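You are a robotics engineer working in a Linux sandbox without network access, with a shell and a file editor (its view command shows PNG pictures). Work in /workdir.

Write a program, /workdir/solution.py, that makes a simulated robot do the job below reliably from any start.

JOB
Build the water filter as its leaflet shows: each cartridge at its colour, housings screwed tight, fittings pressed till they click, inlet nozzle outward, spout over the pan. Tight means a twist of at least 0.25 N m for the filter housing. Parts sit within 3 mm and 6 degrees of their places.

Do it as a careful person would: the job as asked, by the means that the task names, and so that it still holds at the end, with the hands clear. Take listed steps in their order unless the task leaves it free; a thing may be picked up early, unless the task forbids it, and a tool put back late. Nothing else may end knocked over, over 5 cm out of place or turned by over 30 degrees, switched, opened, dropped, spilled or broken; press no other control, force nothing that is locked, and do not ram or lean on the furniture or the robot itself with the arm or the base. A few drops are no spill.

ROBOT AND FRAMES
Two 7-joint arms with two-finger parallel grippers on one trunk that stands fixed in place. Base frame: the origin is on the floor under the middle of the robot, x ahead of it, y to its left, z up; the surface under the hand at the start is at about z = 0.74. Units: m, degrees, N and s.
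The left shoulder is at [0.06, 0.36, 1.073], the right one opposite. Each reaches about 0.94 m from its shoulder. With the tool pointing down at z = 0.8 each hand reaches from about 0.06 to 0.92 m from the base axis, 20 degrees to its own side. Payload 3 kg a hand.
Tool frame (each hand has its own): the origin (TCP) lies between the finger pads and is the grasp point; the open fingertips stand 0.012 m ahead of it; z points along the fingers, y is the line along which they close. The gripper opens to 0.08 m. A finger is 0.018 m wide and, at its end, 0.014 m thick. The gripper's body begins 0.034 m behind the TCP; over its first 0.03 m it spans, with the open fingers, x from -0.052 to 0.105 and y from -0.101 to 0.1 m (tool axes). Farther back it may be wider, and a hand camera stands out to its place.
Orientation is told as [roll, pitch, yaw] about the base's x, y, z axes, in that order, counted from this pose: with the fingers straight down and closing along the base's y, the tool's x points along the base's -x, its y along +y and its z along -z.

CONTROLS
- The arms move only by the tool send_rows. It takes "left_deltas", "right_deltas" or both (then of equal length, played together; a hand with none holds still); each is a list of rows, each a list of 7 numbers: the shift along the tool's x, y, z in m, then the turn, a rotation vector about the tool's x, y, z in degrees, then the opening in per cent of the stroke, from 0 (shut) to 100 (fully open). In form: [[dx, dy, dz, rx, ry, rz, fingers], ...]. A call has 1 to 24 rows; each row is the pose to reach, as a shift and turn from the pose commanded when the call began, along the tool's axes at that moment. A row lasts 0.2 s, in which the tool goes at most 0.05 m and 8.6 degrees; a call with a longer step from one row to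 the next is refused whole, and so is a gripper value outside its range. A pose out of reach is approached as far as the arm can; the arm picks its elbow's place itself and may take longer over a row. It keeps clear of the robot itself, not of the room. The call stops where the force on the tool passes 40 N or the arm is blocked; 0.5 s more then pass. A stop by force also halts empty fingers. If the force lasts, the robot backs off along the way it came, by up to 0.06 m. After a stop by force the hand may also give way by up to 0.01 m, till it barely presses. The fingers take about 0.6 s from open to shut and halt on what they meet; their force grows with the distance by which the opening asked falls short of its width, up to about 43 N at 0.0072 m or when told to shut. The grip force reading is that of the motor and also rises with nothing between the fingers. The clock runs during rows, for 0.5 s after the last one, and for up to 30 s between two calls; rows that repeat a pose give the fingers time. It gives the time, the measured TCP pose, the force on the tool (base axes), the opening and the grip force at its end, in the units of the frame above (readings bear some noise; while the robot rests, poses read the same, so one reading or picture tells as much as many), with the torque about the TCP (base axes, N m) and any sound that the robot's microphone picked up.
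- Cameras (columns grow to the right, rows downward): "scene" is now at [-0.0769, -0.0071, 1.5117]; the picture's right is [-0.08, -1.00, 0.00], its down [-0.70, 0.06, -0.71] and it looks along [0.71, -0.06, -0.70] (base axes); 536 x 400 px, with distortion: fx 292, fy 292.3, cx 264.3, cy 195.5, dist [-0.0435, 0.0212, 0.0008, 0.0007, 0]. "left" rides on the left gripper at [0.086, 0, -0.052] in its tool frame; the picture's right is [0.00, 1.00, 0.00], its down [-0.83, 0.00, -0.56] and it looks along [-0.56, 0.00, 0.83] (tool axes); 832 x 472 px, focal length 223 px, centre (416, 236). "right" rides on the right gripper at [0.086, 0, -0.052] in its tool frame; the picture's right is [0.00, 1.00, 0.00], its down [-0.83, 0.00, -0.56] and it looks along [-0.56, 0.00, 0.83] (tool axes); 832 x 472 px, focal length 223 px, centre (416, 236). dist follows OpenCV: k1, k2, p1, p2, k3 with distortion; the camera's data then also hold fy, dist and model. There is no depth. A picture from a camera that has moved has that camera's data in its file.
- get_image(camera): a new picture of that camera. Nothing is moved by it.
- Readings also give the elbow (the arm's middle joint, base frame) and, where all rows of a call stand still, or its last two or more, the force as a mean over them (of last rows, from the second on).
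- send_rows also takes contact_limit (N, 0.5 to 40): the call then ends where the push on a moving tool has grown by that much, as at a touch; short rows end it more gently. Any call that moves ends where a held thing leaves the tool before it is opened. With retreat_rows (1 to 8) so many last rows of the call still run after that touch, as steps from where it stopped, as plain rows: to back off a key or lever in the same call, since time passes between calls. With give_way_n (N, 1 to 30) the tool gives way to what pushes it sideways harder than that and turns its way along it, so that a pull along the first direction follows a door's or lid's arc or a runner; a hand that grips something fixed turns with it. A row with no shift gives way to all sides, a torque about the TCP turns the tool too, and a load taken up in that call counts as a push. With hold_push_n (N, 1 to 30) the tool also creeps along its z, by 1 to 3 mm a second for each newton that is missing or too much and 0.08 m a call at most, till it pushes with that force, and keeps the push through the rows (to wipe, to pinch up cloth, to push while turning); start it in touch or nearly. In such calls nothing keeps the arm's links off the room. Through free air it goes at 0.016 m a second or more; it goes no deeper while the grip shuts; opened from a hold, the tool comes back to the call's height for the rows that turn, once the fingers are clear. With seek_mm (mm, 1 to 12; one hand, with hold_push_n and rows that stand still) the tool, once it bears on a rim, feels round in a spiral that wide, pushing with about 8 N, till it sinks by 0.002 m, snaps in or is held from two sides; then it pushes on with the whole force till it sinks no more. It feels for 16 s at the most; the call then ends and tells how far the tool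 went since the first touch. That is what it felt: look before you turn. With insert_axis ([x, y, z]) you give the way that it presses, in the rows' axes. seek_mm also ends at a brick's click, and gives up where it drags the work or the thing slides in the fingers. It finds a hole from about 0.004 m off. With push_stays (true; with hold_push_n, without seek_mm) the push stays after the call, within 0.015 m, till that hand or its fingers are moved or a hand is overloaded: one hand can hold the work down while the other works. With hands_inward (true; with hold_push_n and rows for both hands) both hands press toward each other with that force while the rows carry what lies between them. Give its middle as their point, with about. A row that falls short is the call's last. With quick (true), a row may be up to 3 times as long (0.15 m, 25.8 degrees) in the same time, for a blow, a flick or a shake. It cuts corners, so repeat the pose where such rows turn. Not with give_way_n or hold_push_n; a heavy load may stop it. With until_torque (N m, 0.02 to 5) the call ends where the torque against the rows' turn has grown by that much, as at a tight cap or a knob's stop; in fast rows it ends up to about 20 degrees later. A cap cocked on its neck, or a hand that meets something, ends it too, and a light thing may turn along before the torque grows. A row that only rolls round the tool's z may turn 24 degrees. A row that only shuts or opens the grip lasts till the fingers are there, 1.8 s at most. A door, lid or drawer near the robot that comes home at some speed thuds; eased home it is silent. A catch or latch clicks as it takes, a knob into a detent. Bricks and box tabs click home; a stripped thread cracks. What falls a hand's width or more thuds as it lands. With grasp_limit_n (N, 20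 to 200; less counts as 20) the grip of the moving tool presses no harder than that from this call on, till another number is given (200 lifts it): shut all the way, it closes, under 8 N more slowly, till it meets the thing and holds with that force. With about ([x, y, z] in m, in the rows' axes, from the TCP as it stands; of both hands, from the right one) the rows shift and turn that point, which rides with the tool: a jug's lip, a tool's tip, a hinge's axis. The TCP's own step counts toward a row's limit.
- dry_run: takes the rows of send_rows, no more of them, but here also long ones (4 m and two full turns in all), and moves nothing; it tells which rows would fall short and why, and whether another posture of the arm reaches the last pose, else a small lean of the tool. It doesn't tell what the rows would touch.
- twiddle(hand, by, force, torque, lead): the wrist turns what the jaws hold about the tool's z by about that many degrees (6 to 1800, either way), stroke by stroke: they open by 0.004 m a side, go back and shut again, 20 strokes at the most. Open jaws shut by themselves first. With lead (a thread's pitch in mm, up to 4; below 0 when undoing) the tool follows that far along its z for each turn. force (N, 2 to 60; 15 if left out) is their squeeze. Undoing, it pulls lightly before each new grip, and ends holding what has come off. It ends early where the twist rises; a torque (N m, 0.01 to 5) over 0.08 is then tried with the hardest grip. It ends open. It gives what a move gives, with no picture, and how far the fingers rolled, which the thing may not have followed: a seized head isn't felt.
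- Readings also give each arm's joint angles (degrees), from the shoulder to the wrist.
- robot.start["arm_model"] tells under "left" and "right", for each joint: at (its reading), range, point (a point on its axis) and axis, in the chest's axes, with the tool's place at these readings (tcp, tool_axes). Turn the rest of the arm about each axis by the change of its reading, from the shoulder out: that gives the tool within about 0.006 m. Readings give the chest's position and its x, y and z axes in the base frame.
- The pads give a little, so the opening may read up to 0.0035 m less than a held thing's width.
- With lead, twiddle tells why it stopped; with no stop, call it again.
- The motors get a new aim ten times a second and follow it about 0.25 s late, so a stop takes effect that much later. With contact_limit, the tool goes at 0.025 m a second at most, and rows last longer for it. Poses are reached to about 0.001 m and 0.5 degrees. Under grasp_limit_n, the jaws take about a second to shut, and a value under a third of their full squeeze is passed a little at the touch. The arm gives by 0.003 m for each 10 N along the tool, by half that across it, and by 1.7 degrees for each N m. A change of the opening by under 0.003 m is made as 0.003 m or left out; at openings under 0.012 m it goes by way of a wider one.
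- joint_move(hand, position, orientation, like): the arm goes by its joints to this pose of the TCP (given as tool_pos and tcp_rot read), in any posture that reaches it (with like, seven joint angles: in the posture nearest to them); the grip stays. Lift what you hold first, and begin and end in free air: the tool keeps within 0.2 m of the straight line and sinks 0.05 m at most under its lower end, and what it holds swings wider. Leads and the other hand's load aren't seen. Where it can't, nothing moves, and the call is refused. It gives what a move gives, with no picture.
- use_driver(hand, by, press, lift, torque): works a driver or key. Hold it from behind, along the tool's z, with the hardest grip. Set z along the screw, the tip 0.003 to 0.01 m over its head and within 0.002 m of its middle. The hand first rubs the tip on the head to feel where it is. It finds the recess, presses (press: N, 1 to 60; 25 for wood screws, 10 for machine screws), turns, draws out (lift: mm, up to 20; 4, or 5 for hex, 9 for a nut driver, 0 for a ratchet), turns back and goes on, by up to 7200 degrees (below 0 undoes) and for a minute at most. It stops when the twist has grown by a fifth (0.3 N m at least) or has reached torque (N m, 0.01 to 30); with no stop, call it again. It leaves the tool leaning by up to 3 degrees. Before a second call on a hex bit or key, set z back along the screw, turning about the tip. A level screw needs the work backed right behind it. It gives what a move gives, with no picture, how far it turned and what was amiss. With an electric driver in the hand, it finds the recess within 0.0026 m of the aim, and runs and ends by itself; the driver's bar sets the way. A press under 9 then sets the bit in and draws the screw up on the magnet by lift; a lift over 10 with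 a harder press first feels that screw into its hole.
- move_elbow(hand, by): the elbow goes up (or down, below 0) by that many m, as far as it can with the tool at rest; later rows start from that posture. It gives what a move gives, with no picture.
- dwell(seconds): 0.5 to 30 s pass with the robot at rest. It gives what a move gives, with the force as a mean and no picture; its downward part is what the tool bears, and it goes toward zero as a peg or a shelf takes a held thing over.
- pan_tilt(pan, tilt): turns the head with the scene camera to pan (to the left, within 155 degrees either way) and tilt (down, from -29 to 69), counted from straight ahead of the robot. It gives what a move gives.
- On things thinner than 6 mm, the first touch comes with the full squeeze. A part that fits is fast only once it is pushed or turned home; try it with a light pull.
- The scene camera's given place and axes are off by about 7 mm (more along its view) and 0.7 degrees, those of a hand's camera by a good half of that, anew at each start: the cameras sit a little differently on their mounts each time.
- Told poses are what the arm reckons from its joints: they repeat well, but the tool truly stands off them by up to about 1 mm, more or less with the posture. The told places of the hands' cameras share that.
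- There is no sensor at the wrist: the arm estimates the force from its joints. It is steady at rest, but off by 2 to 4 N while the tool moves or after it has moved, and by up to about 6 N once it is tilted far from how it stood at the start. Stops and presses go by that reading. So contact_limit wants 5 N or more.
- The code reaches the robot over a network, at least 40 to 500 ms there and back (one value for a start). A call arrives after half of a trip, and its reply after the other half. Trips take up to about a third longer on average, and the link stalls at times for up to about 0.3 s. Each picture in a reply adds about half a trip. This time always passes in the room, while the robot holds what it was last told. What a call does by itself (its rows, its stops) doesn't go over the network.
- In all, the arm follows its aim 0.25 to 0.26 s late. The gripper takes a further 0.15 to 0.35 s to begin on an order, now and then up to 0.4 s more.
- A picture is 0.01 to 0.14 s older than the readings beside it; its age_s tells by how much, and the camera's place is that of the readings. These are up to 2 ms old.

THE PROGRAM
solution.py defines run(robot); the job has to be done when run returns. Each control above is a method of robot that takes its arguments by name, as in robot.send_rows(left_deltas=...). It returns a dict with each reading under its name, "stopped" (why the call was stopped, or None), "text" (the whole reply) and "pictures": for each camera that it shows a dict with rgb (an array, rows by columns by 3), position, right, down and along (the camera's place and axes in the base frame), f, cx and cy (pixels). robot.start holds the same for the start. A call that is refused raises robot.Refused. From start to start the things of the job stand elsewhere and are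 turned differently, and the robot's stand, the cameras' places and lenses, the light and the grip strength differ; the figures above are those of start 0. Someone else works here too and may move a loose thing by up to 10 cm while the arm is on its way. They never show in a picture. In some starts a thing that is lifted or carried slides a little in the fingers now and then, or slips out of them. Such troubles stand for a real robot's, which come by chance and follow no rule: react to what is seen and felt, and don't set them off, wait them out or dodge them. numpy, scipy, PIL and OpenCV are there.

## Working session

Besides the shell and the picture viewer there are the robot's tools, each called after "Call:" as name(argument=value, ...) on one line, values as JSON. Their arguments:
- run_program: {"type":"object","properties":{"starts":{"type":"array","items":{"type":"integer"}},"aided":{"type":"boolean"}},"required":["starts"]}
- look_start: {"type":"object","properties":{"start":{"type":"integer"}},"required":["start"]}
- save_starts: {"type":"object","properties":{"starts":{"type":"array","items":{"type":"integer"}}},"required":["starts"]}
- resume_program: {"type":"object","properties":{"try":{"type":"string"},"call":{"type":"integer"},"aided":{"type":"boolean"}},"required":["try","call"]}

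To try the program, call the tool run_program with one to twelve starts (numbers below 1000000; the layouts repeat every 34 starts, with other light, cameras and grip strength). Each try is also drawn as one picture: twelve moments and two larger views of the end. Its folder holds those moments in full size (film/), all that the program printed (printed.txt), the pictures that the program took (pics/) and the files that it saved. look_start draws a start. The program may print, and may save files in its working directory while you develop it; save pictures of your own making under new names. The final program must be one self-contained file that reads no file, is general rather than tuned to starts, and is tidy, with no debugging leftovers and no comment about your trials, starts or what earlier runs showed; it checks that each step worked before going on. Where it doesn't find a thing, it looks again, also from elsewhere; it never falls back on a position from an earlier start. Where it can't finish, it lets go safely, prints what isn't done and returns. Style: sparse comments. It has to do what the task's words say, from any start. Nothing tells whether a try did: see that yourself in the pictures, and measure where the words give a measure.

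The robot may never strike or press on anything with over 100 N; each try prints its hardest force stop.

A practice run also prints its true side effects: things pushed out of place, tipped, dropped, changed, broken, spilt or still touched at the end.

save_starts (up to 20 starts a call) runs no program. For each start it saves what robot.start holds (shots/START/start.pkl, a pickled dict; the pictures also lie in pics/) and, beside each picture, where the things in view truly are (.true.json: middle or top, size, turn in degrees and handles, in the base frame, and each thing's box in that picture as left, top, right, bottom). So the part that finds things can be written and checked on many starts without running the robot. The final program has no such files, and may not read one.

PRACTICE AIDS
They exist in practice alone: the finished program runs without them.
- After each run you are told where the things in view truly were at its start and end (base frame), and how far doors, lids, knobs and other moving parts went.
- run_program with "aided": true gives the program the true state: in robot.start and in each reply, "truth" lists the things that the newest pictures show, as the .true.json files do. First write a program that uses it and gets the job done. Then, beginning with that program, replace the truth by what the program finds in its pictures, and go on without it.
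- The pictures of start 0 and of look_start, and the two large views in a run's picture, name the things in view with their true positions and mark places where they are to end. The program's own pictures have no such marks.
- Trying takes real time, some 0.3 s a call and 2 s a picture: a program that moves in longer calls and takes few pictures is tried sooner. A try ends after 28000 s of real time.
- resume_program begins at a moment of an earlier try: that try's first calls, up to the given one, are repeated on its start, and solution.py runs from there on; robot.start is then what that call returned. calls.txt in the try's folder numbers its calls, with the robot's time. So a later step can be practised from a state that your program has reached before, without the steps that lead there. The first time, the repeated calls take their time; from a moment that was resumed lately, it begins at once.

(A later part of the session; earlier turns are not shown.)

```bash
cd /workdir; cat src/g_eyes.py
```

```text
# Looking about with both arms. A survey pose is the tool's place in mm, its yaw and its pitch.

SURVEY = {'left': [(-44, 51, 935, 0, 9), (23, 126, 969, -60, 0), (50, 301, 958, 0, 14), (128, 294, 939, -170, 34), (128, 81, 909, 180, 34)],
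          'right': [(-64, -52, 935, 0, 9), (-17, -147, 970, 60, 0), (-58, -281, 923, 0, 19), (118, -325, 950, 170, 34), (148, -122, 960, 180, 35)]}
OUTSKIRTS = {'left': [(0, 470, 930, 0, 25), (-200, 400, 930, 30, 30), (-210, 200, 920, 0, 30), (-150, 30, 920, -60, 30)],
             'right': [(-170, -480, 930, 0, 25), (-200, -330, 930, -30, 30), (-210, -170, 920, 0, 30), (-150, -30, 920, 60, 30)]}


class Lookout:
    """Keeps track of the bench. One arm works at a time while the other is parked."""

    def __init__(self, robot):
        self.arms, self.bench = [Arm(robot, side) for side in ('left', 'right')], Bench()
        self.arm = self.arms[1]

    def obstacles(self, *without):
        return self.bench.known(*without) + [solid for arm in self.arms if arm is not self.arm for solid in arm.solids()]

    def park(self):
        rests = self.arm.anchor @ shift(np.array([0.3, 0.36 * self.arm.sign, 1.15]) + np.outer((0, 0.05, 0.1), X)) @ DOWN
        self.arm.rise(self.obstacles())
        self.arm.reach(rests, np.arange(3), self.obstacles() + self.bench.unsure())

    def use(self, arm):
        if arm is not self.arm:
            self.park()
            self.arm = arm
        return arm

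    def handy(self, point):
        return min(self.arms, key=lambda arm: max(0.76, norm(apply(arm.anchor, arm.pivots[0]) - point)) + 0.01 * (arm is not self.arm))

    def tour(self, arm, stops):
        views = []
        self.use(arm).rise(self.obstacles())
        arm.grip(0.08)
        for *at, yaw, pitch in stops[arm.side]:
            obstacles = self.obstacles() + self.bench.unsure()
            tools = lifted(shift(np.array(at) / 1e3) @ turn(Z, yaw) @ turn(Y, pitch) @ DOWN, np.arange(4) * 0.025)
            try:
                arm.reach(tools, np.where(arm.clearance(tools, obstacles) > 0.012, np.arange(4), np.inf), obstacles)
                views.append(arm.look())
            except Trouble:
                arm.rise(self.obstacles())
        return views

    def begin(self, robot):
        """Find the base, calibrate both cameras on it and take stock."""
        base, match = find_base([View(arm, robot.start['pictures'][arm.side]) for arm in self.arms])
        for back in (0.1, -0.05) if match < 0.6 else ():
            for arm in self.arms:
                arm.slide(shift(0.55 - back, 0.22 * arm.sign, 1.1) @ DOWN)
            base, match = max(find_base([arm.look() for arm in self.arms]), (base, match), key=lambda found: found[1])
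        if match < 0.4:
            raise Trouble("the filter's base isn't to be seen")
        for arm in self.arms:
            arm.anchor = inverse(base)
        views = []
        for arm in self.arms:
            for _ in range(3):
                own = self.tour(arm, SURVEY)
                if len(own) > 2 and calibrate(arm, own) > 0.5:
                    break
            views += own
        self.bench.take_stock(views)
        if self.bench.missing():
            self.bench.take_stock(views + [view for arm in self.arms[::-1] for view in self.tour(arm, OUTSKIRTS)])

    def observe(self, centre, size, count, views=(), *without):
        """Views of a place from several sides, beginning with the given ones."""
        arm, views = self.use(self.handy(centre)), list(views)
        obstacles = self.obstacles() + self.bench.unsure()
        while len(views) < count:
            eyes = [place(view.pose) for view in views]
            arm.reach(*viewpoints(arm, centre, size, self.bench.known(*without), obstacles, eyes), obstacles)
            views.append(arm.look())
        return views

    def register(self, views, point):
        """Set the working arm's anchor afresh by the sockets and labels. If the base has slid, the other arm's follows."""
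        cover = self.bench.known()[len(FIXED):] + SLAB + MOUNTS
        if self.arm.load:
            cover += moved(self.arm.pose, self.arm.load.solids())
        pairs = [(Window(view, cover, np.array([0, 0, 0.79]), 0.18), SOCKETS + LABELS) for view in views if view.arm is self.arm]
        pairs = [pair for pair in pairs if not pair[0].empty]
        if pairs:
            cameras = inverse(np.array([window.pose for window, _ in pairs]))
            slid = lambda x: shift(x[:3]) @ about(point, spin(Z * x[3]))
            x, edges = align(pairs, lambda x: cameras @ slid(x), (0.002, 0.002, 1e-6, 0.01), (5, 4, 3, 2, 1.5, 1.5))
            if edges.sum() > 40 and edges.mean() > 0.35:
                for arm in self.arms if norm(x[:2]) > 0.002 else [self.arm]:
                    arm.anchor = inverse(slid(x)) @ arm.anchor

    def locate(self, part, views, resting):
        """Fit a part afresh near where it should be; it goes missing if it isn't there."""
        search = Search(part.kind, views, self.bench.known(part), place(part.pose), 0.02)
        size = min(0.005, part.kind.radius / 4)
        starts = nudge(part.pose, RANDOM.normal(0, 1, (400, 6)) * np.repeat([size, size / part.kind.radius], 3))
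        found = search.best(starts, [part.pose])
        if not found or found.quality < 0.4 and found.edges < 0.55:
            part.lose()
            raise Trouble(f"the {part.kind.name} isn't where it was")
        part.pose = part.kind.nearest((search.rested(found) if resting else found).pose, part.pose)

    def check(self, part, resting=False):
        """See where a part has come to be: from where the hand is, and from another side."""
        views = self.observe(place(part.pose), part.kind.radius, 2, [self.arm.look()], part)
        if not resting:
            self.register(views, place(part.pose))
        self.locate(part, views, resting)

    def audit(self, views, parts):
        """Make sure that these parts are still where they were."""
        gone = []
        for part in parts:
            search = Search(part.kind, views, self.bench.known(part), place(part.pose), 0.01)
            found = search.refine(part.pose, reaches=(3, 2, 1.5)) if search.windows else None
            if found and found.seen > 0.6 * len(search.windows) and found.edges < 0.25 and found.fill < 0.05:
                gone.append(part)
        for part in gone:
            part.lose()
        if gone:
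            raise Trouble('things have been moved')

    def inspect(self):
        """Fit the held part in the fingers. One view hardly tells depth, so the likely ways for it to move come first."""
        arm, part, view = self.arm, self.arm.load, self.arm.look()
        prior, (_, closing, ahead) = arm.pose @ part.pose, arm.pose[:3, :3].T
        search = Search(part.kind, [view], self.bench.known(), place(prior), 0.03, loose=False)
        if not search.windows:
            return view
        across, down = np.cross(unit(place(prior) - place(view.pose)), closing), closing * closing[2] - Z
        guesses = [(across * mm, 0.012 * mm * mm) for mm in (0, 1.5, -1.5, 3, -3)]
        guesses += [(way * mm, doubt) for way, doubt in ((down, 0.1), (ahead, 0.16)) for mm in (3, 6, 9, 13, 17)]
        found = [search.refine(shift(step / 1e3) @ prior, (5e-4, 3e-4, 5e-4, 0.008, 0.012, 0.008), arm.pose) for step, _ in guesses]
        best = found[np.argmax([1.5 * f.edges + 0.5 * f.fill - doubt for f, (_, doubt) in zip(found, guesses)])]
        if best.edges < 0.5:
            doubt = lambda poses: 0.5 * norm(rotvec(poses @ inverse(prior))) + 15 * norm(place(poses) - place(prior))
            steps = RANDOM.normal(0, 1, (1500, 6)) * (0.003, 0.0003, 0.004, 0.06, 0.3, 0.1)
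            trials = arm.pose @ shift(steps[:, :3]) @ spin(steps[:, 3:]) @ part.pose
            for trial in (prior, *trials[np.argsort(doubt(trials) - search.merit(trials))[:5]]):
                other = search.refine(trial, (0.001, 4e-4, 0.001, 0.03, 0.06, 0.04), arm.pose)
                if other.edges - doubt(other.pose) > best.edges - doubt(best.pose) + 0.06 and other.fill > best.fill - 0.1:
                    best = other
        if best.edges > 0.28:
            part.pose = inverse(arm.pose) @ best.pose
        elif best.fill < 0.3 and best.seen > 0.3:
            raise Trouble(f"the {part.kind.name} isn't to be seen in the fingers")
        return view

    def search(self, part):
        """Look for a missing part: round where it was, then over the whole bench, then closely from place to place."""
        kind, wanted = part.kind, len(self.bench.missing(part.kind))
        places = [] if part.last is None else [place(part.last)[:2]]
        places += [None, *itertools.product((0.16, 0.02), (-0.32, -0.16, 0, 0.16, 0.32))]
        for at in places:
            if at is None:
                self.bench.vacant += [] if part.last is None else [Solid(part.last, [0.012] * 3, '')]
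                views = [view for arm in self.arms for stops in (SURVEY, OUTSKIRTS) for view in self.tour(arm, stops)]
                self.bench.take_stock(views)
            else:
                views = self.observe(np.array([min(at[0], 0.17), at[1], 0.77]), 0.08, 3)
                for least in (0.58, 0.47):
                    self.bench.sweep(kind, views, [(middle - 0.17, middle + 0.17) for middle in at], 3, least)
            if len(self.bench.missing(kind)) < wanted:
                return
        self.bench.vacant = []
```

```bash
cd /workdir; cat src/e_bench.py; cat src/d_arm.py
```

```text
# What is on the bench, and finding it.

LARGE = [CARTRIDGES[2], HOUSING, CARTRIDGES[1], CARTRIDGES[0], SPOUT]
SMALL = [RING, COLLAR, PAN, KNOB, LINK, GRID, ELBOW, SIEVE, VALVE, STOPPER]


class Part:
    """One part: its pose is None while it is missing, and counts from the tool while it is held.

    last is where it went missing, failed the tool poses with which it couldn't be taken, stage how it was last set down,
    pushes how often it was pressed or screwed in its seat, fast whether it was felt or heard to be home, seat where it is fitted.
    """

    def __init__(self, kind):
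        self.kind, self.failed, self.pushes, self.held, self.fast = kind, [], 0, False, False
        self.pose = self.last = self.stage = self.seat = None

    def solids(self):
        return moved(self.pose, self.kind.solids)

    def lose(self):
        self.last, self.pose, self.stage, self.seat = self.pose, None, None, None


class Bench:
    def __init__(self):
        self.parts = [Part(kind) for kind in LARGE + SMALL for _ in range({HOUSING: 3, RING: 3, LINK: 2}.get(kind, 1))]
        self.vacant = []

    def placed(self, *without):
        return [p for p in self.parts if p.pose is not None and not p.held and p not in without]

    def loose(self, *without):
        return [p for p in self.placed(*without) if not p.seat]

    def known(self, *without):
        return FIXED + [solid for p in self.placed(*without) for solid in p.solids()]

    def unsure(self):
        """Where the tall parts that are missing may be."""
        solids = moved(SPOUT.homes[0], SPOUT.solids) if self.missing(SPOUT) else []
        for last in (p.last for p in self.missing() if p.kind in LARGE):
            anywhere = block((-380, 240), (-440, 640), (740, 875), 'any')
            solids.append(anywhere if last is None else post(740, 875, 300, 'any', at=place(last)[:2] * 1e3))
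        return solids

    def missing(self, kind=None):
        return [p for p in self.parts if p.pose is None and kind in (None, p.kind)]

    def taken(self, point):
        """Whether a point lies in or right at a known part, its hollows included, or where a close look has shown nothing."""
        parts = self.known()[len(FIXED):]
        return distance(ROOM[1:] + self.vacant + [Solid(s.pose, s.half, '', s.is_round) for s in parts], point) < 0.002

    def sweep(self, kind, views, area, tries, least):
        """Look for the missing parts of one kind: on their stands, and wherever their colour shows in the area."""
        grid = lattice(*area, (0.744, 0.79 + min(kind.radius, 0.07)), 0.004)
        for home in kind.homes:
            if self.missing(kind) and not self.taken(apply(home, kind.points[0])):
                search = Search(kind, views, self.known(), place(home), 0.01)
                found = search.best([], [home])
                if found and found.edges > 0.38 and found.seen > 0.5 and mismatch(kind, home, found.pose)[0] < 0.006:
                    self.missing(kind)[0].pose = search.rested(found).pose
        if not self.missing(kind):
            return
        for spot in hot_spots([Window(view, self.known()) for view in views], kind.key, grid, 40):
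            if self.missing(kind) and tries >= 0 and not self.taken(spot):
                search = Search(kind, views, self.known(), spot, kind.radius)
                found = search.best(search.around(spot))
                if found and found.quality > least and not self.taken(place(found.pose)):
                    self.missing(kind)[0].pose = search.rested(found).pose
                else:
                    tries -= 1

    def take_stock(self, views, area=((-0.36, 0.24), (-0.56, 0.6))):
        for kinds, tries, least in ((LARGE, 1, 0.55), (LARGE, 2, 0.48), (SMALL, 2, 0.6), (SMALL, 3, 0.54), (LARGE + SMALL, 6, 0.46)):
            for kind in kinds:
                if self.missing(kind):
                    self.sweep(kind, views, area, tries, least)


# The arms.

DOWN = frame(np.diag([-1.0, 1.0, -1.0]))
EASY = np.radians([0, 20, 0, 100, 0, 60, -45])
PALM_CLOUD = Cloud(PALM, 0.01)
FINGER_CLOUD = Cloud(fingers(0)[4:], 0.004)


class Trouble(Exception):
    """A step didn't go as it should."""


def hand_clearance(poses, gaps, obstacles, cap=0.02):
    """Room round the hand at each pose; its body counts as 2 mm thicker than it is."""
    room = PALM_CLOUD.clearance(poses, obstacles, cap + 0.002) - 0.002
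    free = room > min(cap, 0) - 0.002
    out = np.broadcast_to(shift(np.multiply.outer(gaps, Y / 2)), poses.shape)[free]
    sides = np.array([poses[free] @ out, poses[free] @ turn(Z, 180) @ out])
    room[free] = np.minimum(room[free], FINGER_CLOUD.clearance(sides, obstacles, cap).reshape(2, -1).min(0))
    return room


class Arm:
    """One arm. Its anchor turns the poses it tells into the frame of the filter's base; its mount is the camera's pose on the tool."""

    def __init__(self, robot, side):
        self.robot, self.side, self.sign = robot, side, 1 if side == 'left' else -1
        model, picture = robot.start['arm_model'][side], robot.start['pictures'][side]
        chest = frame(np.array(robot.start['chest axes']).T, robot.start['chest position'])
        self.zero, self.limits = np.radians(model['at']), np.radians(model['range']).T
        self.limits[0, 3] = np.radians(30)
        self.pivots, self.axes = apply(chest, model['point']), unit(np.array(model['axis']) @ chest[:3, :3].T)
        self.tool = chest @ frame(np.array(model['tool_axes']).T, model['tcp'])
        self.read(robot.start)
        u, _, v = np.linalg.svd(np.c_[picture['right'], picture['down'], picture['along']])
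        self.anchor, self.mount, self.balance = SAME, inverse(self.told) @ frame(u @ v, picture['position']), np.ones(3)
        self.aim, self.opening, self.load, self.width, self.clicks = self.told, self.gap, None, 0.0, 0

    @property
    def pose(self):
        return self.anchor @ self.told

    def read(self, reply):
        get = lambda name: np.array(reply[f'{self.side}_{name}'])
        self.told = frame(Rotation.from_euler('xyz', get('tcp_rot'), degrees=True).as_matrix(), get('tool_pos')) @ DOWN
        self.gap, self.q = float(get('finger_gap')), np.radians(get('joint angles'))
        self.stopped, self.text = reply['stopped'], reply['text']

    def chain(self, q):
        """Tool poses, and each joint's pivot and axis, for rows of joint angles."""
        T, pivots, axes = self.anchor, [], []
        for pivot, axis, change in zip(self.pivots, self.axes, (q - self.zero).T):
            K = np.cross(np.eye(3), axis)
            R = np.eye(3) + np.sin(change)[:, None, None] * K + (1 - np.cos(change))[:, None, None] * (K @ K)
            T = T @ frame(R, pivot - R @ pivot)
            pivots.append(T[:, :3, :3] @ pivot + place(T))
            axes.append(T[:, :3, :3] @ axis)
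        return T @ self.tool, np.stack(pivots, 1), np.stack(axes, 1)

    def strain(self, q, easy=EASY):
        """How awkward postures are, and the slope of that."""
        weight = np.array([0.15, 0.1, 0.4, 0.1, 0.1, 0.1, 0.02])
        over = q - np.clip(q, self.limits[0] + 0.45, self.limits[1] - 0.45)
        return (weight * (q - easy) ** 2 + 6 * over ** 2).sum(-1), 2 * weight * (q - easy) + 12 * over

    def converge(self, goals, q, easy=None):
        """Joint angles for the goals, going on from q and drawn toward an easy posture; NaN where there are none."""
        q = np.array(np.broadcast_to(q, (len(goals), 7)))
        for k in range(15 if easy is None else 40):
            tool, pivots, axes = self.chain(q)
            error = np.c_[place(goals) - place(tool), 0.3 * rotvec(goals @ inverse(tool))]
            J = np.concatenate([np.cross(axes, place(tool)[:, None] - pivots), 0.3 * axes], 2)
            pull = -0.25 * self.strain(q, easy)[1] if k < 30 and easy is not None else 0 * q
            rest = error - (pull[:, None] @ J)[:, 0]
            step = pull + (J @ np.linalg.solve(J.swapaxes(1, 2) @ J + 2e-4 * np.eye(6), rest[..., None]))[..., 0]
            step /= np.maximum(1, abs(step).max(1, keepdims=True) / 0.35)
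            q = np.clip(q + step, *self.limits + [[0.1], [-0.1]])
        return np.where(norm(error)[:, None] < 0.001, q, np.nan)

    def balls(self, q):
        """Middles and radii of balls that cover the forearm and the wrist."""
        _, pivots, axes = self.chain(q)
        wrist, (forearm, across, down) = pivots[:, 5], -self.sign * axes[:, 4:].swapaxes(0, 1)
        wrist = wrist + across * ((pivots[:, 6] - wrist) * across).sum(1, keepdims=True)
        head = pivots[:, 6] + down * ((wrist - pivots[:, 6]) * down).sum(1, keepdims=True)
        balls = [(pivots[:, 3], 0.11), *[(head + down * t, 0.047) for t in (-0.04, 0, 0.03)], ((head + wrist) / 2, 0.052),
                 *[(wrist + across * t, 0.054) for t in (-0.015, 0.02, 0.055, 0.085)],
                 *[(wrist - forearm * t + across * side, r) for t, side, r in
                   ((0.05, 0.083, 0.05), (0.1, 0.075, 0.048), (0.15, 0.055, 0.05), (0.2, 0.015, 0.064), (0.25, 0, 0.064), (0.31, 0, 0.07))]]
        return np.stack([middle for middle, _ in balls], 1), np.array([radius for _, radius in balls])

    def link_clearance(self, q, obstacles):
        middles, radii = self.balls(q)
        return (distance(obstacles, middles) - radii).min(1)

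    def postures(self, goals, obstacles):
        """The easiest posture for each goal and its cost, which is infinite where there is none."""
        seeds = np.radians([[0, 20, 0, 100, j5, 60, j7] for j5, j7 in ((0, -45), (60, -160), (-60, 70), (60, 70), (-60, -160))])
        best, least, left = np.zeros((len(goals), 7)), np.full(len(goals), np.inf), np.arange(len(goals))
        for elbow in (0, -1, 1):
            easy = EASY + np.eye(7)[2] * elbow
            q = self.converge(np.repeat(goals[left], len(seeds), 0), np.tile(seeds, (len(left), 1)), easy)
            found, q = np.isfinite(q[:, 0]), np.nan_to_num(q)
            room = self.link_clearance(q, obstacles)
            cost = np.where(found & (room > 0.003), self.strain(q)[0] + np.clip(1 - room / 0.02, 0, 1), np.inf)
            k = cost.reshape(len(left), -1).argmin(1) + np.arange(len(left)) * len(seeds)
            best[left], least[left] = q[k], cost[k]
            left = left[np.isinf(cost[k]) & found.reshape(len(left), -1).any(1)]
            if not len(left):
                break
        x, y, _ = place(inverse(self.anchor) @ goals).T
        across_the_chest = np.maximum(-self.sign * y - 0.05, 0) / 0.15 * np.clip((0.62 - x) / 0.2, 0, 1)
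        return best, least + 4 * across_the_chest ** 2

    def clearance(self, poses, obstacles, cap=0.02):
        room = hand_clearance(poses, max(self.gap, self.opening), obstacles, cap)
        if self.load:
            room = np.minimum(room, self.load.kind.cloud.clearance(poses @ self.load.pose, obstacles, cap))
        return room

    def call(self, control, aim=None, **arguments):
        """Use a control and keep track of the commanded pose, of clicks and of the load; True if the arm got there."""
        try:
            self.read(getattr(self.robot, control)(**arguments))
        except self.robot.Refused as refusal:
            raise Trouble(f'{control} was refused: {refusal}')
        arrived = not self.stopped and 'out of reach' not in self.text
        self.aim = aim if arrived and aim is not None else self.told
        self.clicks += any(line.startswith('heard') and ('snap' in line or 'click' in line) for line in self.text.splitlines())
        if self.load and ('left the tool' in (self.stopped or '') or self.gap < self.width / 2):
            self.let_go().lose()
            raise Trouble('the part slipped out of the fingers')
        return arrived

    def hold(self, part, pose):
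        self.load, self.width, part.pose, part.held = part, self.gap, pose, True

    def let_go(self):
        part, self.load = self.load, None
        part.pose, part.held = self.pose @ part.pose, False
        return part

    def slide(self, goal, step=0.02, **options):
        """Go straight to the goal, by that far a row; True if nothing stopped the arm."""
        start, goal = self.aim, inverse(self.anchor) @ goal
        n = int(max(norm(place(goal) - place(start)) / step, norm(rotvec(goal @ inverse(start))) / 0.1)) + 1
        for poses in np.array_split(between(start, goal, np.arange(1, n + 1) / n), (n + 23) // 24):
            steps = inverse(self.aim) @ poses
            rows = np.c_[place(steps), np.degrees(rotvec(steps)), np.full(len(steps), min(100, self.opening / 0.0008))]
            if not self.call('send_rows', poses[-1], **{self.side + '_deltas': rows.tolist()}, **options):
                return False
        return True

    def glide(self, goal, obstacles):
        """Go straight to the goal: briskly in free air, and feeling for a touch where room is short."""
        poses = between(self.pose, goal, np.linspace(0, 1, int(norm(place(goal) - place(self.pose)) / 0.004) + 2))
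        tight = ndimage.maximum_filter1d(self.clearance(poses, obstacles, 0.006) < 0.005, 3)[1:]
        for k in np.flatnonzero(np.r_[tight[1:] != tight[:-1], True]):
            if not self.slide(poses[k + 1], **({'step': 0.003, 'contact_limit': 9} if tight[k] else {})):
                raise Trouble(f'the arm was stopped on its way: {self.stopped}')

    def lower(self, goal, force):
        """Go down toward the goal, and past it, till the push reaches the force; how far above the goal that is."""
        end = lifted(goal, -0.005 - force * 0.00035)
        self.slide(end, max(0.0008, norm(place(end) - place(self.anchor @ self.aim)) / 23.5), contact_limit=force)
        return self.pose[2, 3] - goal[2, 3]

    def grip(self, opening):
        self.opening = opening
        self.slide(self.anchor @ self.aim)

    def look(self):
        self.call('dwell', self.aim, seconds=0.5)
        return View(self, self.robot.get_image(camera=self.side)['pictures'][self.side])

    def way_out(self, pose, obstacles):
        """The way up from a pose that has the most room, per unit of height, and how high it stays free."""
        rises = np.arange(0, 0.3, 0.008)
        ways = np.array([Z, Z - X * 0.4, Z - X, Z + Y * 0.5, Z - Y * 0.5, Z - X * 0.7 + Y, Z - X * 0.7 - Y, Z + X * 0.4])
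        rooms = []
        for way in ways:
            rooms.append(self.clearance(shift(np.outer(rises, way)) @ pose, obstacles, 0.008))
            if rooms[-1].min() >= min(0.006, rooms[-1][0] - 0.001):
                return way, np.inf
        k = np.argmax([room[1:].min() for room in rooms])
        tight = rooms[k] < min(0.0005, rooms[k][0] - 0.001)
        return ways[k], pose[2, 3] + rises[tight][0] - 0.008 if tight.any() else np.inf

    def route(self, goal, q, obstacles, least):
        """Poses and postures that lead to the goal through free air, above the least height but no higher than need be.

        The first and the last leg are straight; the joints turn evenly in those between.
        """
        ends, postures = np.array([self.pose, goal]), np.array([self.q, q])
        ways, ceilings = (np.array(x) for x in zip(*[self.way_out(end, obstacles) for end in ends]))
        tight = min(0.008, self.link_clearance(postures, obstacles).min() - 0.005)
        heights = sorted([0, *np.arange(0.8, 1.07, 0.02), 1.1, 1.15], key=lambda height: (height < least, abs(height - least)))
        for back, height in [(0, h) for h in heights] + list(itertools.product((0.1, 0.2, 0.3), (0.96, 1.02, 1.08, 1.15))):
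            raised = shift(ways * np.maximum(np.minimum(height, ceilings) - ends[:, 2, 3], 0)[:, None]) @ ends
            over = self.converge(raised, postures)
            if np.isnan(over).any():
                raised = shift(-0.4 * np.maximum(raised[:, 2, 3] - ends[:, 2, 3], 0)[:, None] * X) @ raised
                over = self.converge(raised, postures)
                legs = np.vstack([between(a, b, np.linspace(0.1, 1, 20)) for a, b in zip(ends, raised)])
                if np.isnan(over).any() or self.clearance(legs, obstacles).min() < 0.004:
                    continue
            drawn = self.converge(shift(-np.clip(raised[:, 0, 3] + 0.2, 0, back)[:, None] * X) @ raised, over)
            stops = np.array([over[0], *drawn[np.isfinite(drawn[:, 0]) & (back > 0)], over[1]])
            path = np.vstack([np.linspace(a, b, int(abs(b - a).max() / 0.025) + 2) for a, b in zip(stops, stops[1:])])
            poses = self.chain(path)[0]
            near = norm(place(poses)[:, None] - place(raised)) + 0.1 * norm(rotvec(poses[:, None] @ inverse(raised)))
            if self.link_clearance(path, obstacles).min() > tight and \
                    (self.clearance(poses, obstacles) >= np.minimum(0.004 + 0.3 * near.min(1), 0.014)).all():
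                return raised, stops
        return None, None

    def rise(self, obstacles, height=0.93):
        way, ceiling = self.way_out(self.pose, obstacles)
        if min(height, ceiling) > self.pose[2, 3] + 0.002:
            self.glide(shift(way * (min(height, ceiling) - self.pose[2, 3])) @ self.pose, obstacles)

    def fly(self, goal, q, obstacles, least=0.0):
        """Go to the place from which a straight leg leads down to the goal; False if there is no way."""
        raised, stops = self.route(goal, q, obstacles, least)
        if raised is None:
            return False
        if norm(place(raised[0]) - place(self.pose)) > 0.002:
            self.glide(raised[0], obstacles)
        path = [p for a, b in zip(stops, stops[1:]) if abs(b - a).max() > 0.02
                for p in np.linspace(a, b, int(abs(b - a).max() / 1.2) + 2)[1:]] or stops[-1:]
        for pose, like in zip([*self.chain(np.array(path))[0][:-1], raised[1]], path):
            told = inverse(self.anchor) @ pose
            orientation = Rotation.from_matrix((told @ DOWN)[:3, :3]).as_euler('xyz', degrees=True)
            if not self.call('joint_move', told, hand=self.side, position=place(told).tolist(),
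                             orientation=orientation.tolist(), like=np.degrees(like).tolist()):
                raise Trouble(f'the arm was stopped on its way: {self.stopped}')
        return True

    def reach(self, goals, costs, obstacles, height=0.0):
        """Go to that height above the cheapest of the goals that the arm can get to; which one that is."""
        ranked = np.argsort(costs)[:min(480, np.isfinite(costs).sum())]
        for order in (ranked[k:k + 60] for k in range(0, len(ranked), 60)):
            q, strain = self.postures(goals[order], obstacles)
            q = self.converge(lifted(goals[order], height), q)
            totals = np.nan_to_num(costs[order] + 0.5 * strain + 0.1 * abs(q - self.q).max(1), nan=np.inf, posinf=np.inf)
            for k in np.argsort(totals)[:min(3, np.isfinite(totals).sum())]:
                goal = lifted(goals[order[k]], height)
                if self.fly(goal, q[k], obstacles):
                    if norm(place(goal) - place(self.pose)) > 0.002:
                        self.glide(goal, obstacles)
                    return order[k]
        raise Trouble('the place is out of reach')

    def solids(self):
        """The arm, roughly, as an obstacle for the other one."""
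        pivots = self.chain(self.q[None])[1][0] * 1e3
        joints = [pivots[0], pivots[3], pivots[5], pivots[6]]
        return moved(self.pose, PALM + fingers(self.gap)) + [rod(a, b, 150, 'any') for a, b in zip(joints, joints[1:])]
```

```bash
cd /workdir; cat src/c_vision.py
```

```text
# Seeing. Colours are told by warmth, greenness and brightness, as logarithms: their means, then their spreads.

TINTS = {'table': (0.5, -0.02, 4.2, 0.14, 0.025, 0.4), 'board': (0.54, 0.06, 4.7, 0.09, 0.025, 0.45),
         'pale': (-0.01, 0, 5.1, 0.035, 0.015, 0.3), 'grey': (-0.03, 0, 4.3, 0.05, 0.02, 0.4),
         'white': (0.12, 0, 5.0, 0.08, 0.02, 0.35), 'black': (0.15, 0.003, 3.55, 0.19, 0.03, 0.32),
         'blue': (-0.72, 0.08, 4.3, 0.2, 0.05, 0.5), 'red': (1.25, -0.37, 4.0, 0.22, 0.07, 0.5),
         'orange': (1.1, -0.02, 4.3, 0.16, 0.05, 0.45), 'brass': (1.45, 0.36, 4.1, 0.3, 0.07, 0.7),
         'shade': (0.3, 0.015, 4.6, 0.08, 0.02, 0.3), 'metal': (0.1, 0, 4.8, 0.13, 0.03, 0.55), 'clear': (-0.08, 0.02, 4.2, 0.2, 0.04, 0.5)}
COLOUR = {name: k for k, name in enumerate([*TINTS, 'any'])}


def likelihood(tints, colour):
    warm, green, bright, *spreads = TINTS[colour]
    across = tints[..., 1] - tints[..., 0] * (green / warm)
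    misses = (tints[..., 0] - warm, across, tints[..., 2] - bright)
    return (1 + sum((miss / s) ** 2 for miss, s in zip(misses, spreads)) / 5) ** -4 / float(np.prod(spreads))


def sample(image, pixels):
    flat = pixels.reshape(len(pixels), -1, 2).astype(np.float32)
    return cv2.remap(image, flat, None, cv2.INTER_LINEAR, borderMode=cv2.BORDER_REPLICATE).reshape(*pixels.shape[:-1], 3)


class View:
    """A picture of a hand camera."""

    def __init__(self, arm, picture):
        self.arm, self.rgb, self.tool, self.gap = arm, picture['rgb'], arm.told, arm.gap
        self.lens = np.array([[picture['f'], 0, picture['cx'] - 0.5], [0, picture['f'], picture['cy'] - 0.5], [0, 0, 1]])
        self.size = np.array(self.rgb.shape[1::-1])

    @property
    def pose(self):
        return self.arm.anchor @ self.tool @ self.arm.mount

    def pixels(self, points):
        """Where points in the camera's own frame show."""
        return (points @ self.lens.T)[..., :2] / np.maximum(points[..., 2:], 1e-3)

    def project(self, points):
        return self.pixels(apply(inverse(self.pose), points))

    def hand(self):
        return moved(self.arm.anchor @ self.tool, fingers(self.gap) + [PALM[1], PALM_IN_VIEW])

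    def bounds(self, corners):
        """The pixel bounds of a box, as (left, top), (right, bottom)."""
        q = apply(inverse(self.pose), corners)
        front, back = q[q[:, 2] > 0.005], q[q[:, 2] <= 0.005]
        if not len(front):
            return np.zeros((2, 2), int)
        cut = front[:, None] + (back - front[:, None]) * (front[:, None, 2:] - 0.005) / (front[:, None, 2:] - back[:, 2:])
        pixels = self.pixels(np.vstack([front, cut.reshape(-1, 3)]))
        return np.clip([pixels.min(0), pixels.max(0) + 2], 0, self.size).astype(int)

    def render(self, solids, lo, hi):
        """Depth and colour of the solids between two pixels."""
        pose = self.pose
        grid = np.dstack(np.broadcast_arrays(np.arange(lo[0], hi[0]), np.arange(lo[1], hi[1])[:, None], 1))
        rays = grid @ (pose[:3, :3] @ np.linalg.inv(self.lens)).T
        depth, colour = np.full(grid.shape[:2], 9.0), np.full(grid.shape[:2], COLOUR['any'])
        for solid in solids:
            a, b = np.clip(self.bounds(solid.corners()), lo, hi) - lo
            if (b > a).all():
                area = np.s_[a[1]:b[1], a[0]:b[0]]
                hit = solid.cast(place(pose), rays[area])
                colour[area][hit < depth[area]] = COLOUR[solid.colour]
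                depth[area] = np.minimum(depth[area], hit)
        return depth, colour


class Window:
    """Part of a view, set against what is known to be there."""

    def __init__(self, view, known, centre=None, radius=0.0):
        self.view, self.pose = view, view.pose
        self.lo, self.hi = np.zeros(2, int), view.size
        if centre is not None:
            self.lo, self.hi = view.bounds(Solid(shift(centre), [radius] * 3, '').corners())
        self.empty = (self.hi - self.lo < 4).any()
        if self.empty:
            return
        self.smooth = cv2.GaussianBlur(view.rgb[self.lo[1]:self.hi[1], self.lo[0]:self.hi[0]].astype(np.float32), (0, 0), 0.7)
        self.depth, self.behind = view.render(known + view.hand(), self.lo, self.hi)
        self.free = ndimage.minimum_filter(self.depth, 3) + 0.003
        self.free[[0, -1]] = self.free[:, [0, -1]] = 0
        self.maps = {}

    def tints(self):
        r, g, b = np.moveaxis(np.log(self.smooth * self.view.arm.balance.astype(np.float32) + 6), -1, 0)
        return np.dstack([r - b, g - (r + b) / 2, (r + g + b) / 3])

    def evidence(self, colour):
        """From -1 to 1: how much better the colour explains each pixel than the known things do."""
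        if not self.maps:
            tints = self.tints()
            each = np.array([likelihood(tints, name) for name in TINTS])
            each = np.concatenate([each, 3 * each.mean(0)[None]])
            known = ndimage.maximum_filter(np.take_along_axis(each, self.behind[None], 0)[0], 1)
            self.maps = {'tints': tints, 'known': known + 0.03 * each[-1]}
        if colour not in self.maps:
            chance = likelihood(self.maps['tints'], colour)
            if colour in ('white', 'metal'):
                chance += 0.4 * likelihood(self.maps['tints'], 'shade')
            self.maps[colour] = np.clip(np.log(chance / self.maps['known']) / 1.5, {'metal': -0.4, 'white': -0.7}.get(colour, -1), 1)
        return self.maps[colour]

    def index(self, pixels):
        inside = np.clip(pixels - self.lo + 0.5, 0, self.hi - self.lo - 1).astype(np.int32)
        return inside[..., 1] * self.depth.shape[1] + inside[..., 0]

    def shows(self, points):
        q = apply(inverse(self.pose), points)
        return (q[..., 2] > 0.02) & (q[..., 2] < self.free.take(self.index(self.view.pixels(q))))

    def agreement(self, kind, poses):
        """For each pose of a part: the evidence summed over its pixels, and how many pixels those are."""
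        relative = (inverse(self.pose) @ poses).astype(np.float32)
        eye = place(inverse(relative)).astype(np.float32)
        q = apply(relative, kind.points)
        index = self.index(self.view.pixels(q))
        area = np.maximum(eye @ kind.areas.T - (kind.areas * kind.points).sum(1), 0) * self.view.lens[0, 0] ** 2
        area *= kind.open_to[(eye @ DIRECTIONS.T).argmax(1)] * (q[..., 2] > 0.02) * (q[..., 2] < self.free.take(index))
        area /= np.maximum(q[..., 2], 0.02) ** 3
        total = sum((self.evidence(c).take(index[:, kind.colours == c]) * area[:, kind.colours == c]).sum(1)
                    for c in np.unique(kind.colours))
        return total, area.sum(1)

    def edges(self, solids, relative, reach):
        """Visible outline points of the solids, their normals in the picture, and the offset and strength of the edge there."""
        eye = place(inverse(relative))
        step = max(0.001, norm(eye - np.mean([place(s.pose) for s in solids], 0)) / 110)
        points, along = (np.vstack(x) for x in zip(*[s.outline(eye, step) for s in solids]))
        keep = self.shows(apply(self.pose @ relative, points))
        points, along = points[keep], along[keep]
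        keep = (cast(solids, eye, points - eye, 1e-4) > 0.999) & (distance(solids, points) > -1e-4)
        beside = np.cross(unit(points - eye), along) * 4e-4
        left, right = (cast(solids, eye, points + s * beside - eye) for s in (-1, 1))
        keep &= np.abs(np.minimum(left, 9) + np.minimum(right, 9) - 2) * norm(points - eye) > 2e-4
        points, along = points[keep], along[keep]
        if not len(points):
            return points, np.zeros((0, 2)), np.zeros(0), np.zeros(0)
        pixels = self.view.pixels(apply(relative, points))
        tangent = unit(self.view.pixels(apply(relative, points + along * 1e-4)) - pixels)
        normal = tangent[:, ::-1] * (-1, 1)
        steps = np.arange(-reach - 0.75, reach + 0.8, 0.25)
        line = (pixels - self.lo)[:, None] + normal[:, None] * steps[:, None]
        profile = sum(sample(self.smooth, line + tangent[:, None] * t) for t in (-1, 0, 1)) / 3
        slope = norm(profile[:, 4:] - profile[:, :-4])
        peaks = slope[:, 1:-1] * (slope[:, 1:-1] >= np.maximum(slope[:, 2:], slope[:, :-2]))
        k, rows = (peaks * np.exp(-(steps[3:-3] / reach) ** 2 / 2)).argmax(1), np.arange(len(points))
        a, b, c = (slope[rows, k + i] for i in range(3))
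        offset = steps[k + 3] + np.clip((c - a) / (8 * (2 * b - a - c) + 1e-6), -0.2, 0.2)
        contrast = peaks[rows, k] / np.clip(profile.mean((1, 2)) / 110, 0.5, 1)
        return points, normal, offset, np.clip((contrast - 3) / 15, 0, 1)


def align(pairs, relative, spread, reaches):
    """The numbers x, of about that spread, that lay outlines on edges, and the share of each outline that has an edge.

    Each pair is a window and some solids; relative(x) gives their poses in the cameras' frames.
    """
    x, spread = np.zeros(len(spread)), np.array(spread)
    for reach in reaches:
        poses = relative(x * spread)
        slopes = np.array([relative((x + 1e-3 * e) * spread) - poses for e in np.eye(len(x))]) / 1e-3
        rows = []
        for k, (window, solids) in enumerate(pairs):
            points, normal, offset, strength = window.edges(solids, poses[k], reach)
            q, dq = apply(poses[k], points), apply(slopes[:, k], points)
            flow = (dq[..., :2] - dq[..., 2:] * q[:, :2] / q[:, 2:]) / q[:, 2:] * window.view.lens[0, 0]
            rows.append(((flow * normal).sum(2).T, offset, strength))
        J, offset, strength = (np.concatenate(column) for column in zip(*rows))
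        step = np.zeros(len(x))
        for _ in range(6):
            weight = 0.4 * strength / (1 + ((offset - J @ step) * 3 / reach) ** 2)
            step = np.linalg.solve(J.T @ (J * weight[:, None]) + np.eye(len(x)), J.T @ (weight * offset) - x)
        x += step
    return x * spread, np.minimum(2 * strength, 1) * np.exp(-((offset - J @ step) / 0.8) ** 2)


def orientations(n):
    """Random turns: mostly as a part stands or lies, some quite free."""
    tilt = RANDOM.choice([0, 90, 180], n, p=[0.35, 0.6, 0.05]) + RANDOM.normal(0, 1, n) * RANDOM.choice([1, 12, 45], n)
    roll = RANDOM.choice([0, 90, 180, 270], n) + RANDOM.normal(0, 1, n) * RANDOM.choice([1, 15], n)
    return turn(Z, RANDOM.uniform(0, 360, n)) @ turn(Y, tilt) @ turn(Z, roll)


def mismatch(kind, a, b):
    """How far apart two poses of a part are: in m, and in degrees of a turn that shows."""
    R = (inverse(a) @ b)[..., :3, :3]
    tilt = angle(R[..., 2], Z)
    if kind.ends:
        tilt = np.minimum(tilt, 180 - tilt)
    twist = angle(R[..., 0], X) if kind.turns else 0
    return norm(place(a) - place(b)), np.maximum(tilt, np.minimum(twist, 180 - twist) if kind.turns == 2 else twist)


class Sighting:
    """A pose of a part, with how well its colours fill its shape and what share of its outline lies on edges."""

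    def __init__(self, search, pose, matches):
        total, self.seen = search.agreement(pose[None])[:, 0]
        self.pose, self.merit, self.matches, self.lead = pose, search.merit(pose[None])[0], matches, 1
        self.fill, self.edges = total / (self.seen + 0.05), matches.sum() / (len(matches) + 5)
        self.quality = (self.edges + min(self.fill, 0.4) / 4) * (self.merit > -0.15) * (self.seen > 0.3 * len(search.windows))


class Search:
    """Looks for one kind of part near one place, in several views."""

    def __init__(self, kind, views, known, centre, reach, loose=True):
        self.kind, radius = kind, reach + kind.radius
        windows = [w for w in (Window(view, known, centre, radius) for view in views) if not w.empty]
        shares = np.array([w.shows(centre + DIRECTIONS[::4] * kind.radius * 0.6).mean() for w in windows])
        scales = np.array([w.view.lens[0, 0] / max(0.06, apply(inverse(w.pose), centre)[2]) for w in windows])
        chosen = [k for k in np.argsort(-shares * scales)[:7] if shares[k] > 0.1]
        self.windows, self.sizes = [windows[k] for k in chosen], norm(kind.areas).sum() / 4 * scales[chosen] ** 2
        self.supports = [s for s in known if s.distance(centre) < radius] + ROOM[:1] if loose else []
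        self.probes = kind.cloud.points[::len(kind.cloud.points) // 80 + 1]

    def agreement(self, poses):
        return sum(np.array(w.agreement(self.kind, poses)) / size for w, size in zip(self.windows, self.sizes))

    def merit(self, poses):
        merit = self.agreement(poses)[0] / len(self.windows)
        if self.supports:
            gap = distance(self.supports, apply(poses, self.probes)).min(1)
            merit -= 40 * np.maximum(abs(gap - 0.0005) - 0.002, 0)
        return merit

    def climb(self, poses, size, doubt=lambda poses: 0):
        """Better poses by trial and error, the best first."""
        merit = self.merit(poses) - doubt(poses)
        for keep, scale in ((48, 1), (32, 0.7), (20, 0.5), (12, 0.4), (8, 0.3), (6, 0.2), (6, 0.12), (6, 0.08)):
            best = np.argsort(-merit)[:keep]
            poses, merit = poses[best], merit[best]
            n = max(10, min(60, 300 // len(best)))
            parents = np.repeat(poses, n, 0)
            steps = RANDOM.normal(0, size * scale, (len(parents), 6)) * (RANDOM.random((len(parents), 6)) < 0.55)
            pivots = apply(parents, self.kind.points[RANDOM.integers(len(self.kind.points), size=(len(parents), 1))])[:, 0]
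            trials = shift(steps[:, :3]) @ about(pivots, spin(steps[:, 3:] * 1.5 / self.kind.radius)) @ parents
            merits = (self.merit(trials) - doubt(trials)).reshape(-1, n)
            best, better = merits.argmax(1) + np.arange(len(poses)) * n, merits.max(1) > merit
            poses[better], merit[better] = trials[best[better]], merits.max(1)[better]
        return poses[np.argsort(-merit)]

    def refine(self, pose, spread=(0.003,) * 3 + (0.15,) * 3, axes=SAME, reaches=(3, 2.5, 2, 1.5, 1.5)):
        """Fit the outline; the spread of the pose counts along the given axes. Each view may be a little off."""
        cameras = inverse(np.array([w.pose for w in self.windows]))
        posed = lambda x: nudge(pose, (x[:6].reshape(2, 3) @ axes[:3, :3].T).ravel())
        play = [0.0004 if len(cameras) > 1 else 1e-6] * 3 * len(cameras)
        x, matches = align([(w, self.kind.seen) for w in self.windows],
                           lambda x: cameras @ shift(x[6:].reshape(-1, 3)) @ posed(x), [*spread, *play], reaches)
        return Sighting(self, posed(x), matches)

    def rivals(self, pose):
        """The same part in the same place, but the other way round."""
        flips = [turn(axis, 180) for axis in (X, Y, Z)[:3 if self.kind.turns == 1 else 2 if self.kind.turns else 1]]
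        flips = flips * (not self.kind.ends) + [turn(Z, 90)] * (self.kind.turns == 2)
        return [pose @ flip for flip in flips]

    def settled(self, pose):
        """The nearest pose in which the part stands or lies flat on what is under it."""
        pose = self.kind.levelled(pose)
        drop = cast(self.supports, apply(pose, self.probes) + Z * 0.01, -Z).min() - 0.01
        return shift(0, 0, -np.clip(drop, -0.01, 0.01)) @ pose

    def rested(self, found):
        """The fit with the part set down on its stand or on what is under it, if that looks about as good."""
        flat = self.kind.levelled(found.pose)
        askew = mismatch(self.kind, flat, found.pose)[1]
        alone = sum(s.distance(apply(found.pose, self.probes)).min() < 0.003 for s in self.supports) < 2
        for pose, level in [(flat, True)] * int(askew < 20) + [(found.pose, False)]:
            drop = cast(self.supports, apply(pose, self.kind.cloud.points) + Z * 0.004, -Z).min() - 0.004
            for home in self.kind.homes:
                if level and norm(place(pose) - place(home)) < 0.02 * (self.kind.turns or 0.25):
                    drop = pose[2, 3] - home[2, 3]
            if abs(drop) < 0.0035:
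                other = self.refine(lifted(pose, -drop), (0.003, 0.003, 2e-5, *[3e-4 if level else 0.02] * 2, 0.1), reaches=(2.5, 2, 1.5))
                if other.edges > found.edges - (0.2 if alone else 0.12 if askew < 5 or not level else 0.03):
                    return other
        return found

    def scores(self, found, given=()):
        most = max(len(f.matches) for f in found) + 5
        return [f.merit + 1.5 * (f.matches - 0.3).sum() / most + self.kind.upright * (f.pose[2, 2] > 0.7) +
                sum(0.08 * (askew < 25) - 6 * min(off, 0.02) for off, askew in (mismatch(self.kind, pose, f.pose) for pose in given))
                for f in found]

    def best(self, starts, given=()):
        """The best fit from the given poses and from many rough ones, with its lead over any other way of lying."""
        if not self.windows:
            return None
        picks = list(given)
        for pose in self.climb(starts, min(0.006, self.kind.radius / 4)) if len(starts) else ():
            if all(np.any(np.array(mismatch(self.kind, pose, other)) > (0.003, 15)) for other in picks):
                picks.append(pose)
        found = [self.refine(pose) for pose in picks[:len(given) + 3]]
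        leader = lambda: found[np.argmax(self.scores(found, given))]
        if leader().edges < 0.22:
            return leader()
        found.append(self.refine(self.settled(leader().pose)))
        for rival in self.rivals(leader().pose):
            found += [self.refine(pose) for pose in (rival, self.climb(rival[None], 0.003)[0])]
        if leader().edges < 0.5:
            found.append(self.refine(self.climb(leader().pose @ spin(RANDOM.normal(0, 0.3, (300, 3))), 0.003)[0]))
        for step in (X, -X, Y, -Y) if leader().edges < 0.65 else ():
            found.append(self.refine(self.settled(leader().pose @ shift(step * min(0.003, self.kind.radius / 10)))))
        best, scores = leader(), self.scores(found, given)
        others = [score for score, f in zip(scores, found) if mismatch(self.kind, best.pose, f.pose)[1] > 30]
        best.lead = max(scores) - max(others + [max(scores) - 1])
        return best

    def around(self, seed):
        """Rough poses that put some point of the key colour at the seed."""
        points = self.kind.points[self.kind.colours == self.kind.key]
        n = 1500 if self.kind.radius < 0.03 else 3000
        points = points[RANDOM.integers(len(points), size=(n, 2))].mean(1)
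        return shift(seed + RANDOM.normal(0, 0.002, (n, 3))) @ orientations(n) @ shift(-points)


def hot_spots(windows, colour, grid, count):
    """Places on a grid where most views show an unexplained colour."""
    total, seen = np.zeros((2, *grid.shape[:3]), np.float32)
    for window in windows:
        q = apply(inverse(window.pose).astype(np.float32), grid)
        index = window.index(window.view.pixels(q))
        shown = (q[..., 2] > 0.02) & (q[..., 2] < window.free.take(index))
        total += shown * window.evidence(colour).take(index)
        seen += shown
    heat = ndimage.gaussian_filter(np.maximum(total / (seen + 1) - 0.2, 0), 1)
    peaks = (heat == ndimage.maximum_filter(heat, 7)) & (heat > 0.015)
    return grid[peaks][np.argsort(-heat[peaks])[:count]]


def lattice(xs, ys, zs, step):
    axes = [np.arange(lo, hi + 1e-6, step) for lo, hi in (xs, ys, zs)]
    return np.stack(np.meshgrid(*axes, indexing='ij'), -1).astype(np.float32)


def find_base(views):
    """Where the filter's base stands, roughly, by matching its plan with the views laid flat; and how well it matches."""
    ground = lattice((0.25, 1.05), (-0.6, 0.6), (0.782, 0.782), 0.002)[:, :, 0]
    total, count = 0, 1e-3
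    for view in views:
        window, points = Window(view, []), apply(view.arm.anchor, ground)
        shown = window.shows(points)[..., None]
        total, count = total + shown * sample(window.tints(), view.project(points)), count + shown
    flat = (np.where(count > 0.5, total / count, TINTS['table'][:3]) * (1, 1, 0.4)).astype(np.float32)
    solids, found = BOARD[:1] + SLAB[1:] + SOCKETS + MOUNTS + LABELS, []
    above = lattice((-0.09, 0.09), (-0.2, 0.2), (1, 1), 0.002)[:, :, 0]
    for yaw in range(-20, 21, 2):
        top = np.argmin([s.moved(turn(Z, yaw)).cast(above, -Z) for s in solids], 0)
        plan = np.array([TINTS[s.colour][:3] for s in solids])[top] * (1, 1, 0.4)
        _, match, _, (column, row) = cv2.minMaxLoc(cv2.matchTemplate(flat, plan.astype(np.float32), cv2.TM_CCOEFF_NORMED))
        found.append((shift(*(ground[row, column] - above[0, 0])[:2], 0) @ turn(Z, yaw), match))
    return max(found, key=lambda f: f[1])


def calibrate(arm, views):
    """Set the camera's mount, its colour balance and the arm's anchor from views of the finger pads and of the base.

    It gives the share of their outlines that lie on edges.
    """
    still = copy.copy(views[0])
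    still.hand, still.rgb = list, np.mean([view.rgb for view in views], 0)
    grip = Kind('pads', pads(still.gap))
    rest = still.tool @ shift(0, 0, grip.middle)
    found = arm.anchor @ rest
    still.rgb *= 34 / np.percentile(Window(still, [], place(found), grip.radius).smooth, 1, axis=(0, 1))
    search = Search(grip, [still], [], place(found), 0.02, loose=False)
    for size in (0.005, 0.002, 0.0007):
        trials = found @ shift(RANDOM.normal(0, size, (1500, 3)))
        found = trials[search.merit(trials).argmax()]
    mount = arm.mount = shift(0, 0, grip.middle) @ inverse(found) @ still.pose

    base = find_base(views)[0]
    arm.anchor = inverse(base)
    pairs = [(Window(still, []), grip.solids)] * 4 + [(Window(v, SLAB + MOUNTS), SOCKETS + LABELS) for v in views]
    tools = inverse(np.array([window.view.tool for window, _ in pairs]))
    mounted = lambda x: shift(x[:3]) @ spin(x[3:6]) @ mount
    stood = lambda x: base @ shift(x[6:9]) @ spin(Z * x[9])
    things = lambda x: np.array([rest] * 4 + [stood(x) @ shift(play) for play in x[10:].reshape(-1, 3)])
    spread = [0.002] * 3 + [0.012] * 3 + [0.005] * 3 + [0.02] + [0.0002] * 3 * len(views)
    x, edges = align(pairs, lambda x: inverse(mounted(x)) @ tools @ things(x), spread, (6, 5, 4, 3, 3, 2, 2, 1.5, 1.5))
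    arm.mount, arm.anchor = mounted(x), inverse(stood(x))

    bare = lattice((-0.035, -0.012), (-0.07, 0.15), (0.785, 0.785), 0.005).reshape(-1, 3)
    pale = np.vstack([sample(w.smooth, w.view.project(bare))[w.shows(bare)] for w, _ in pairs[4:]])
    arm.balance = 1 / np.median(pale / pale.mean(1, keepdims=True), 0)
    return edges.mean()
```

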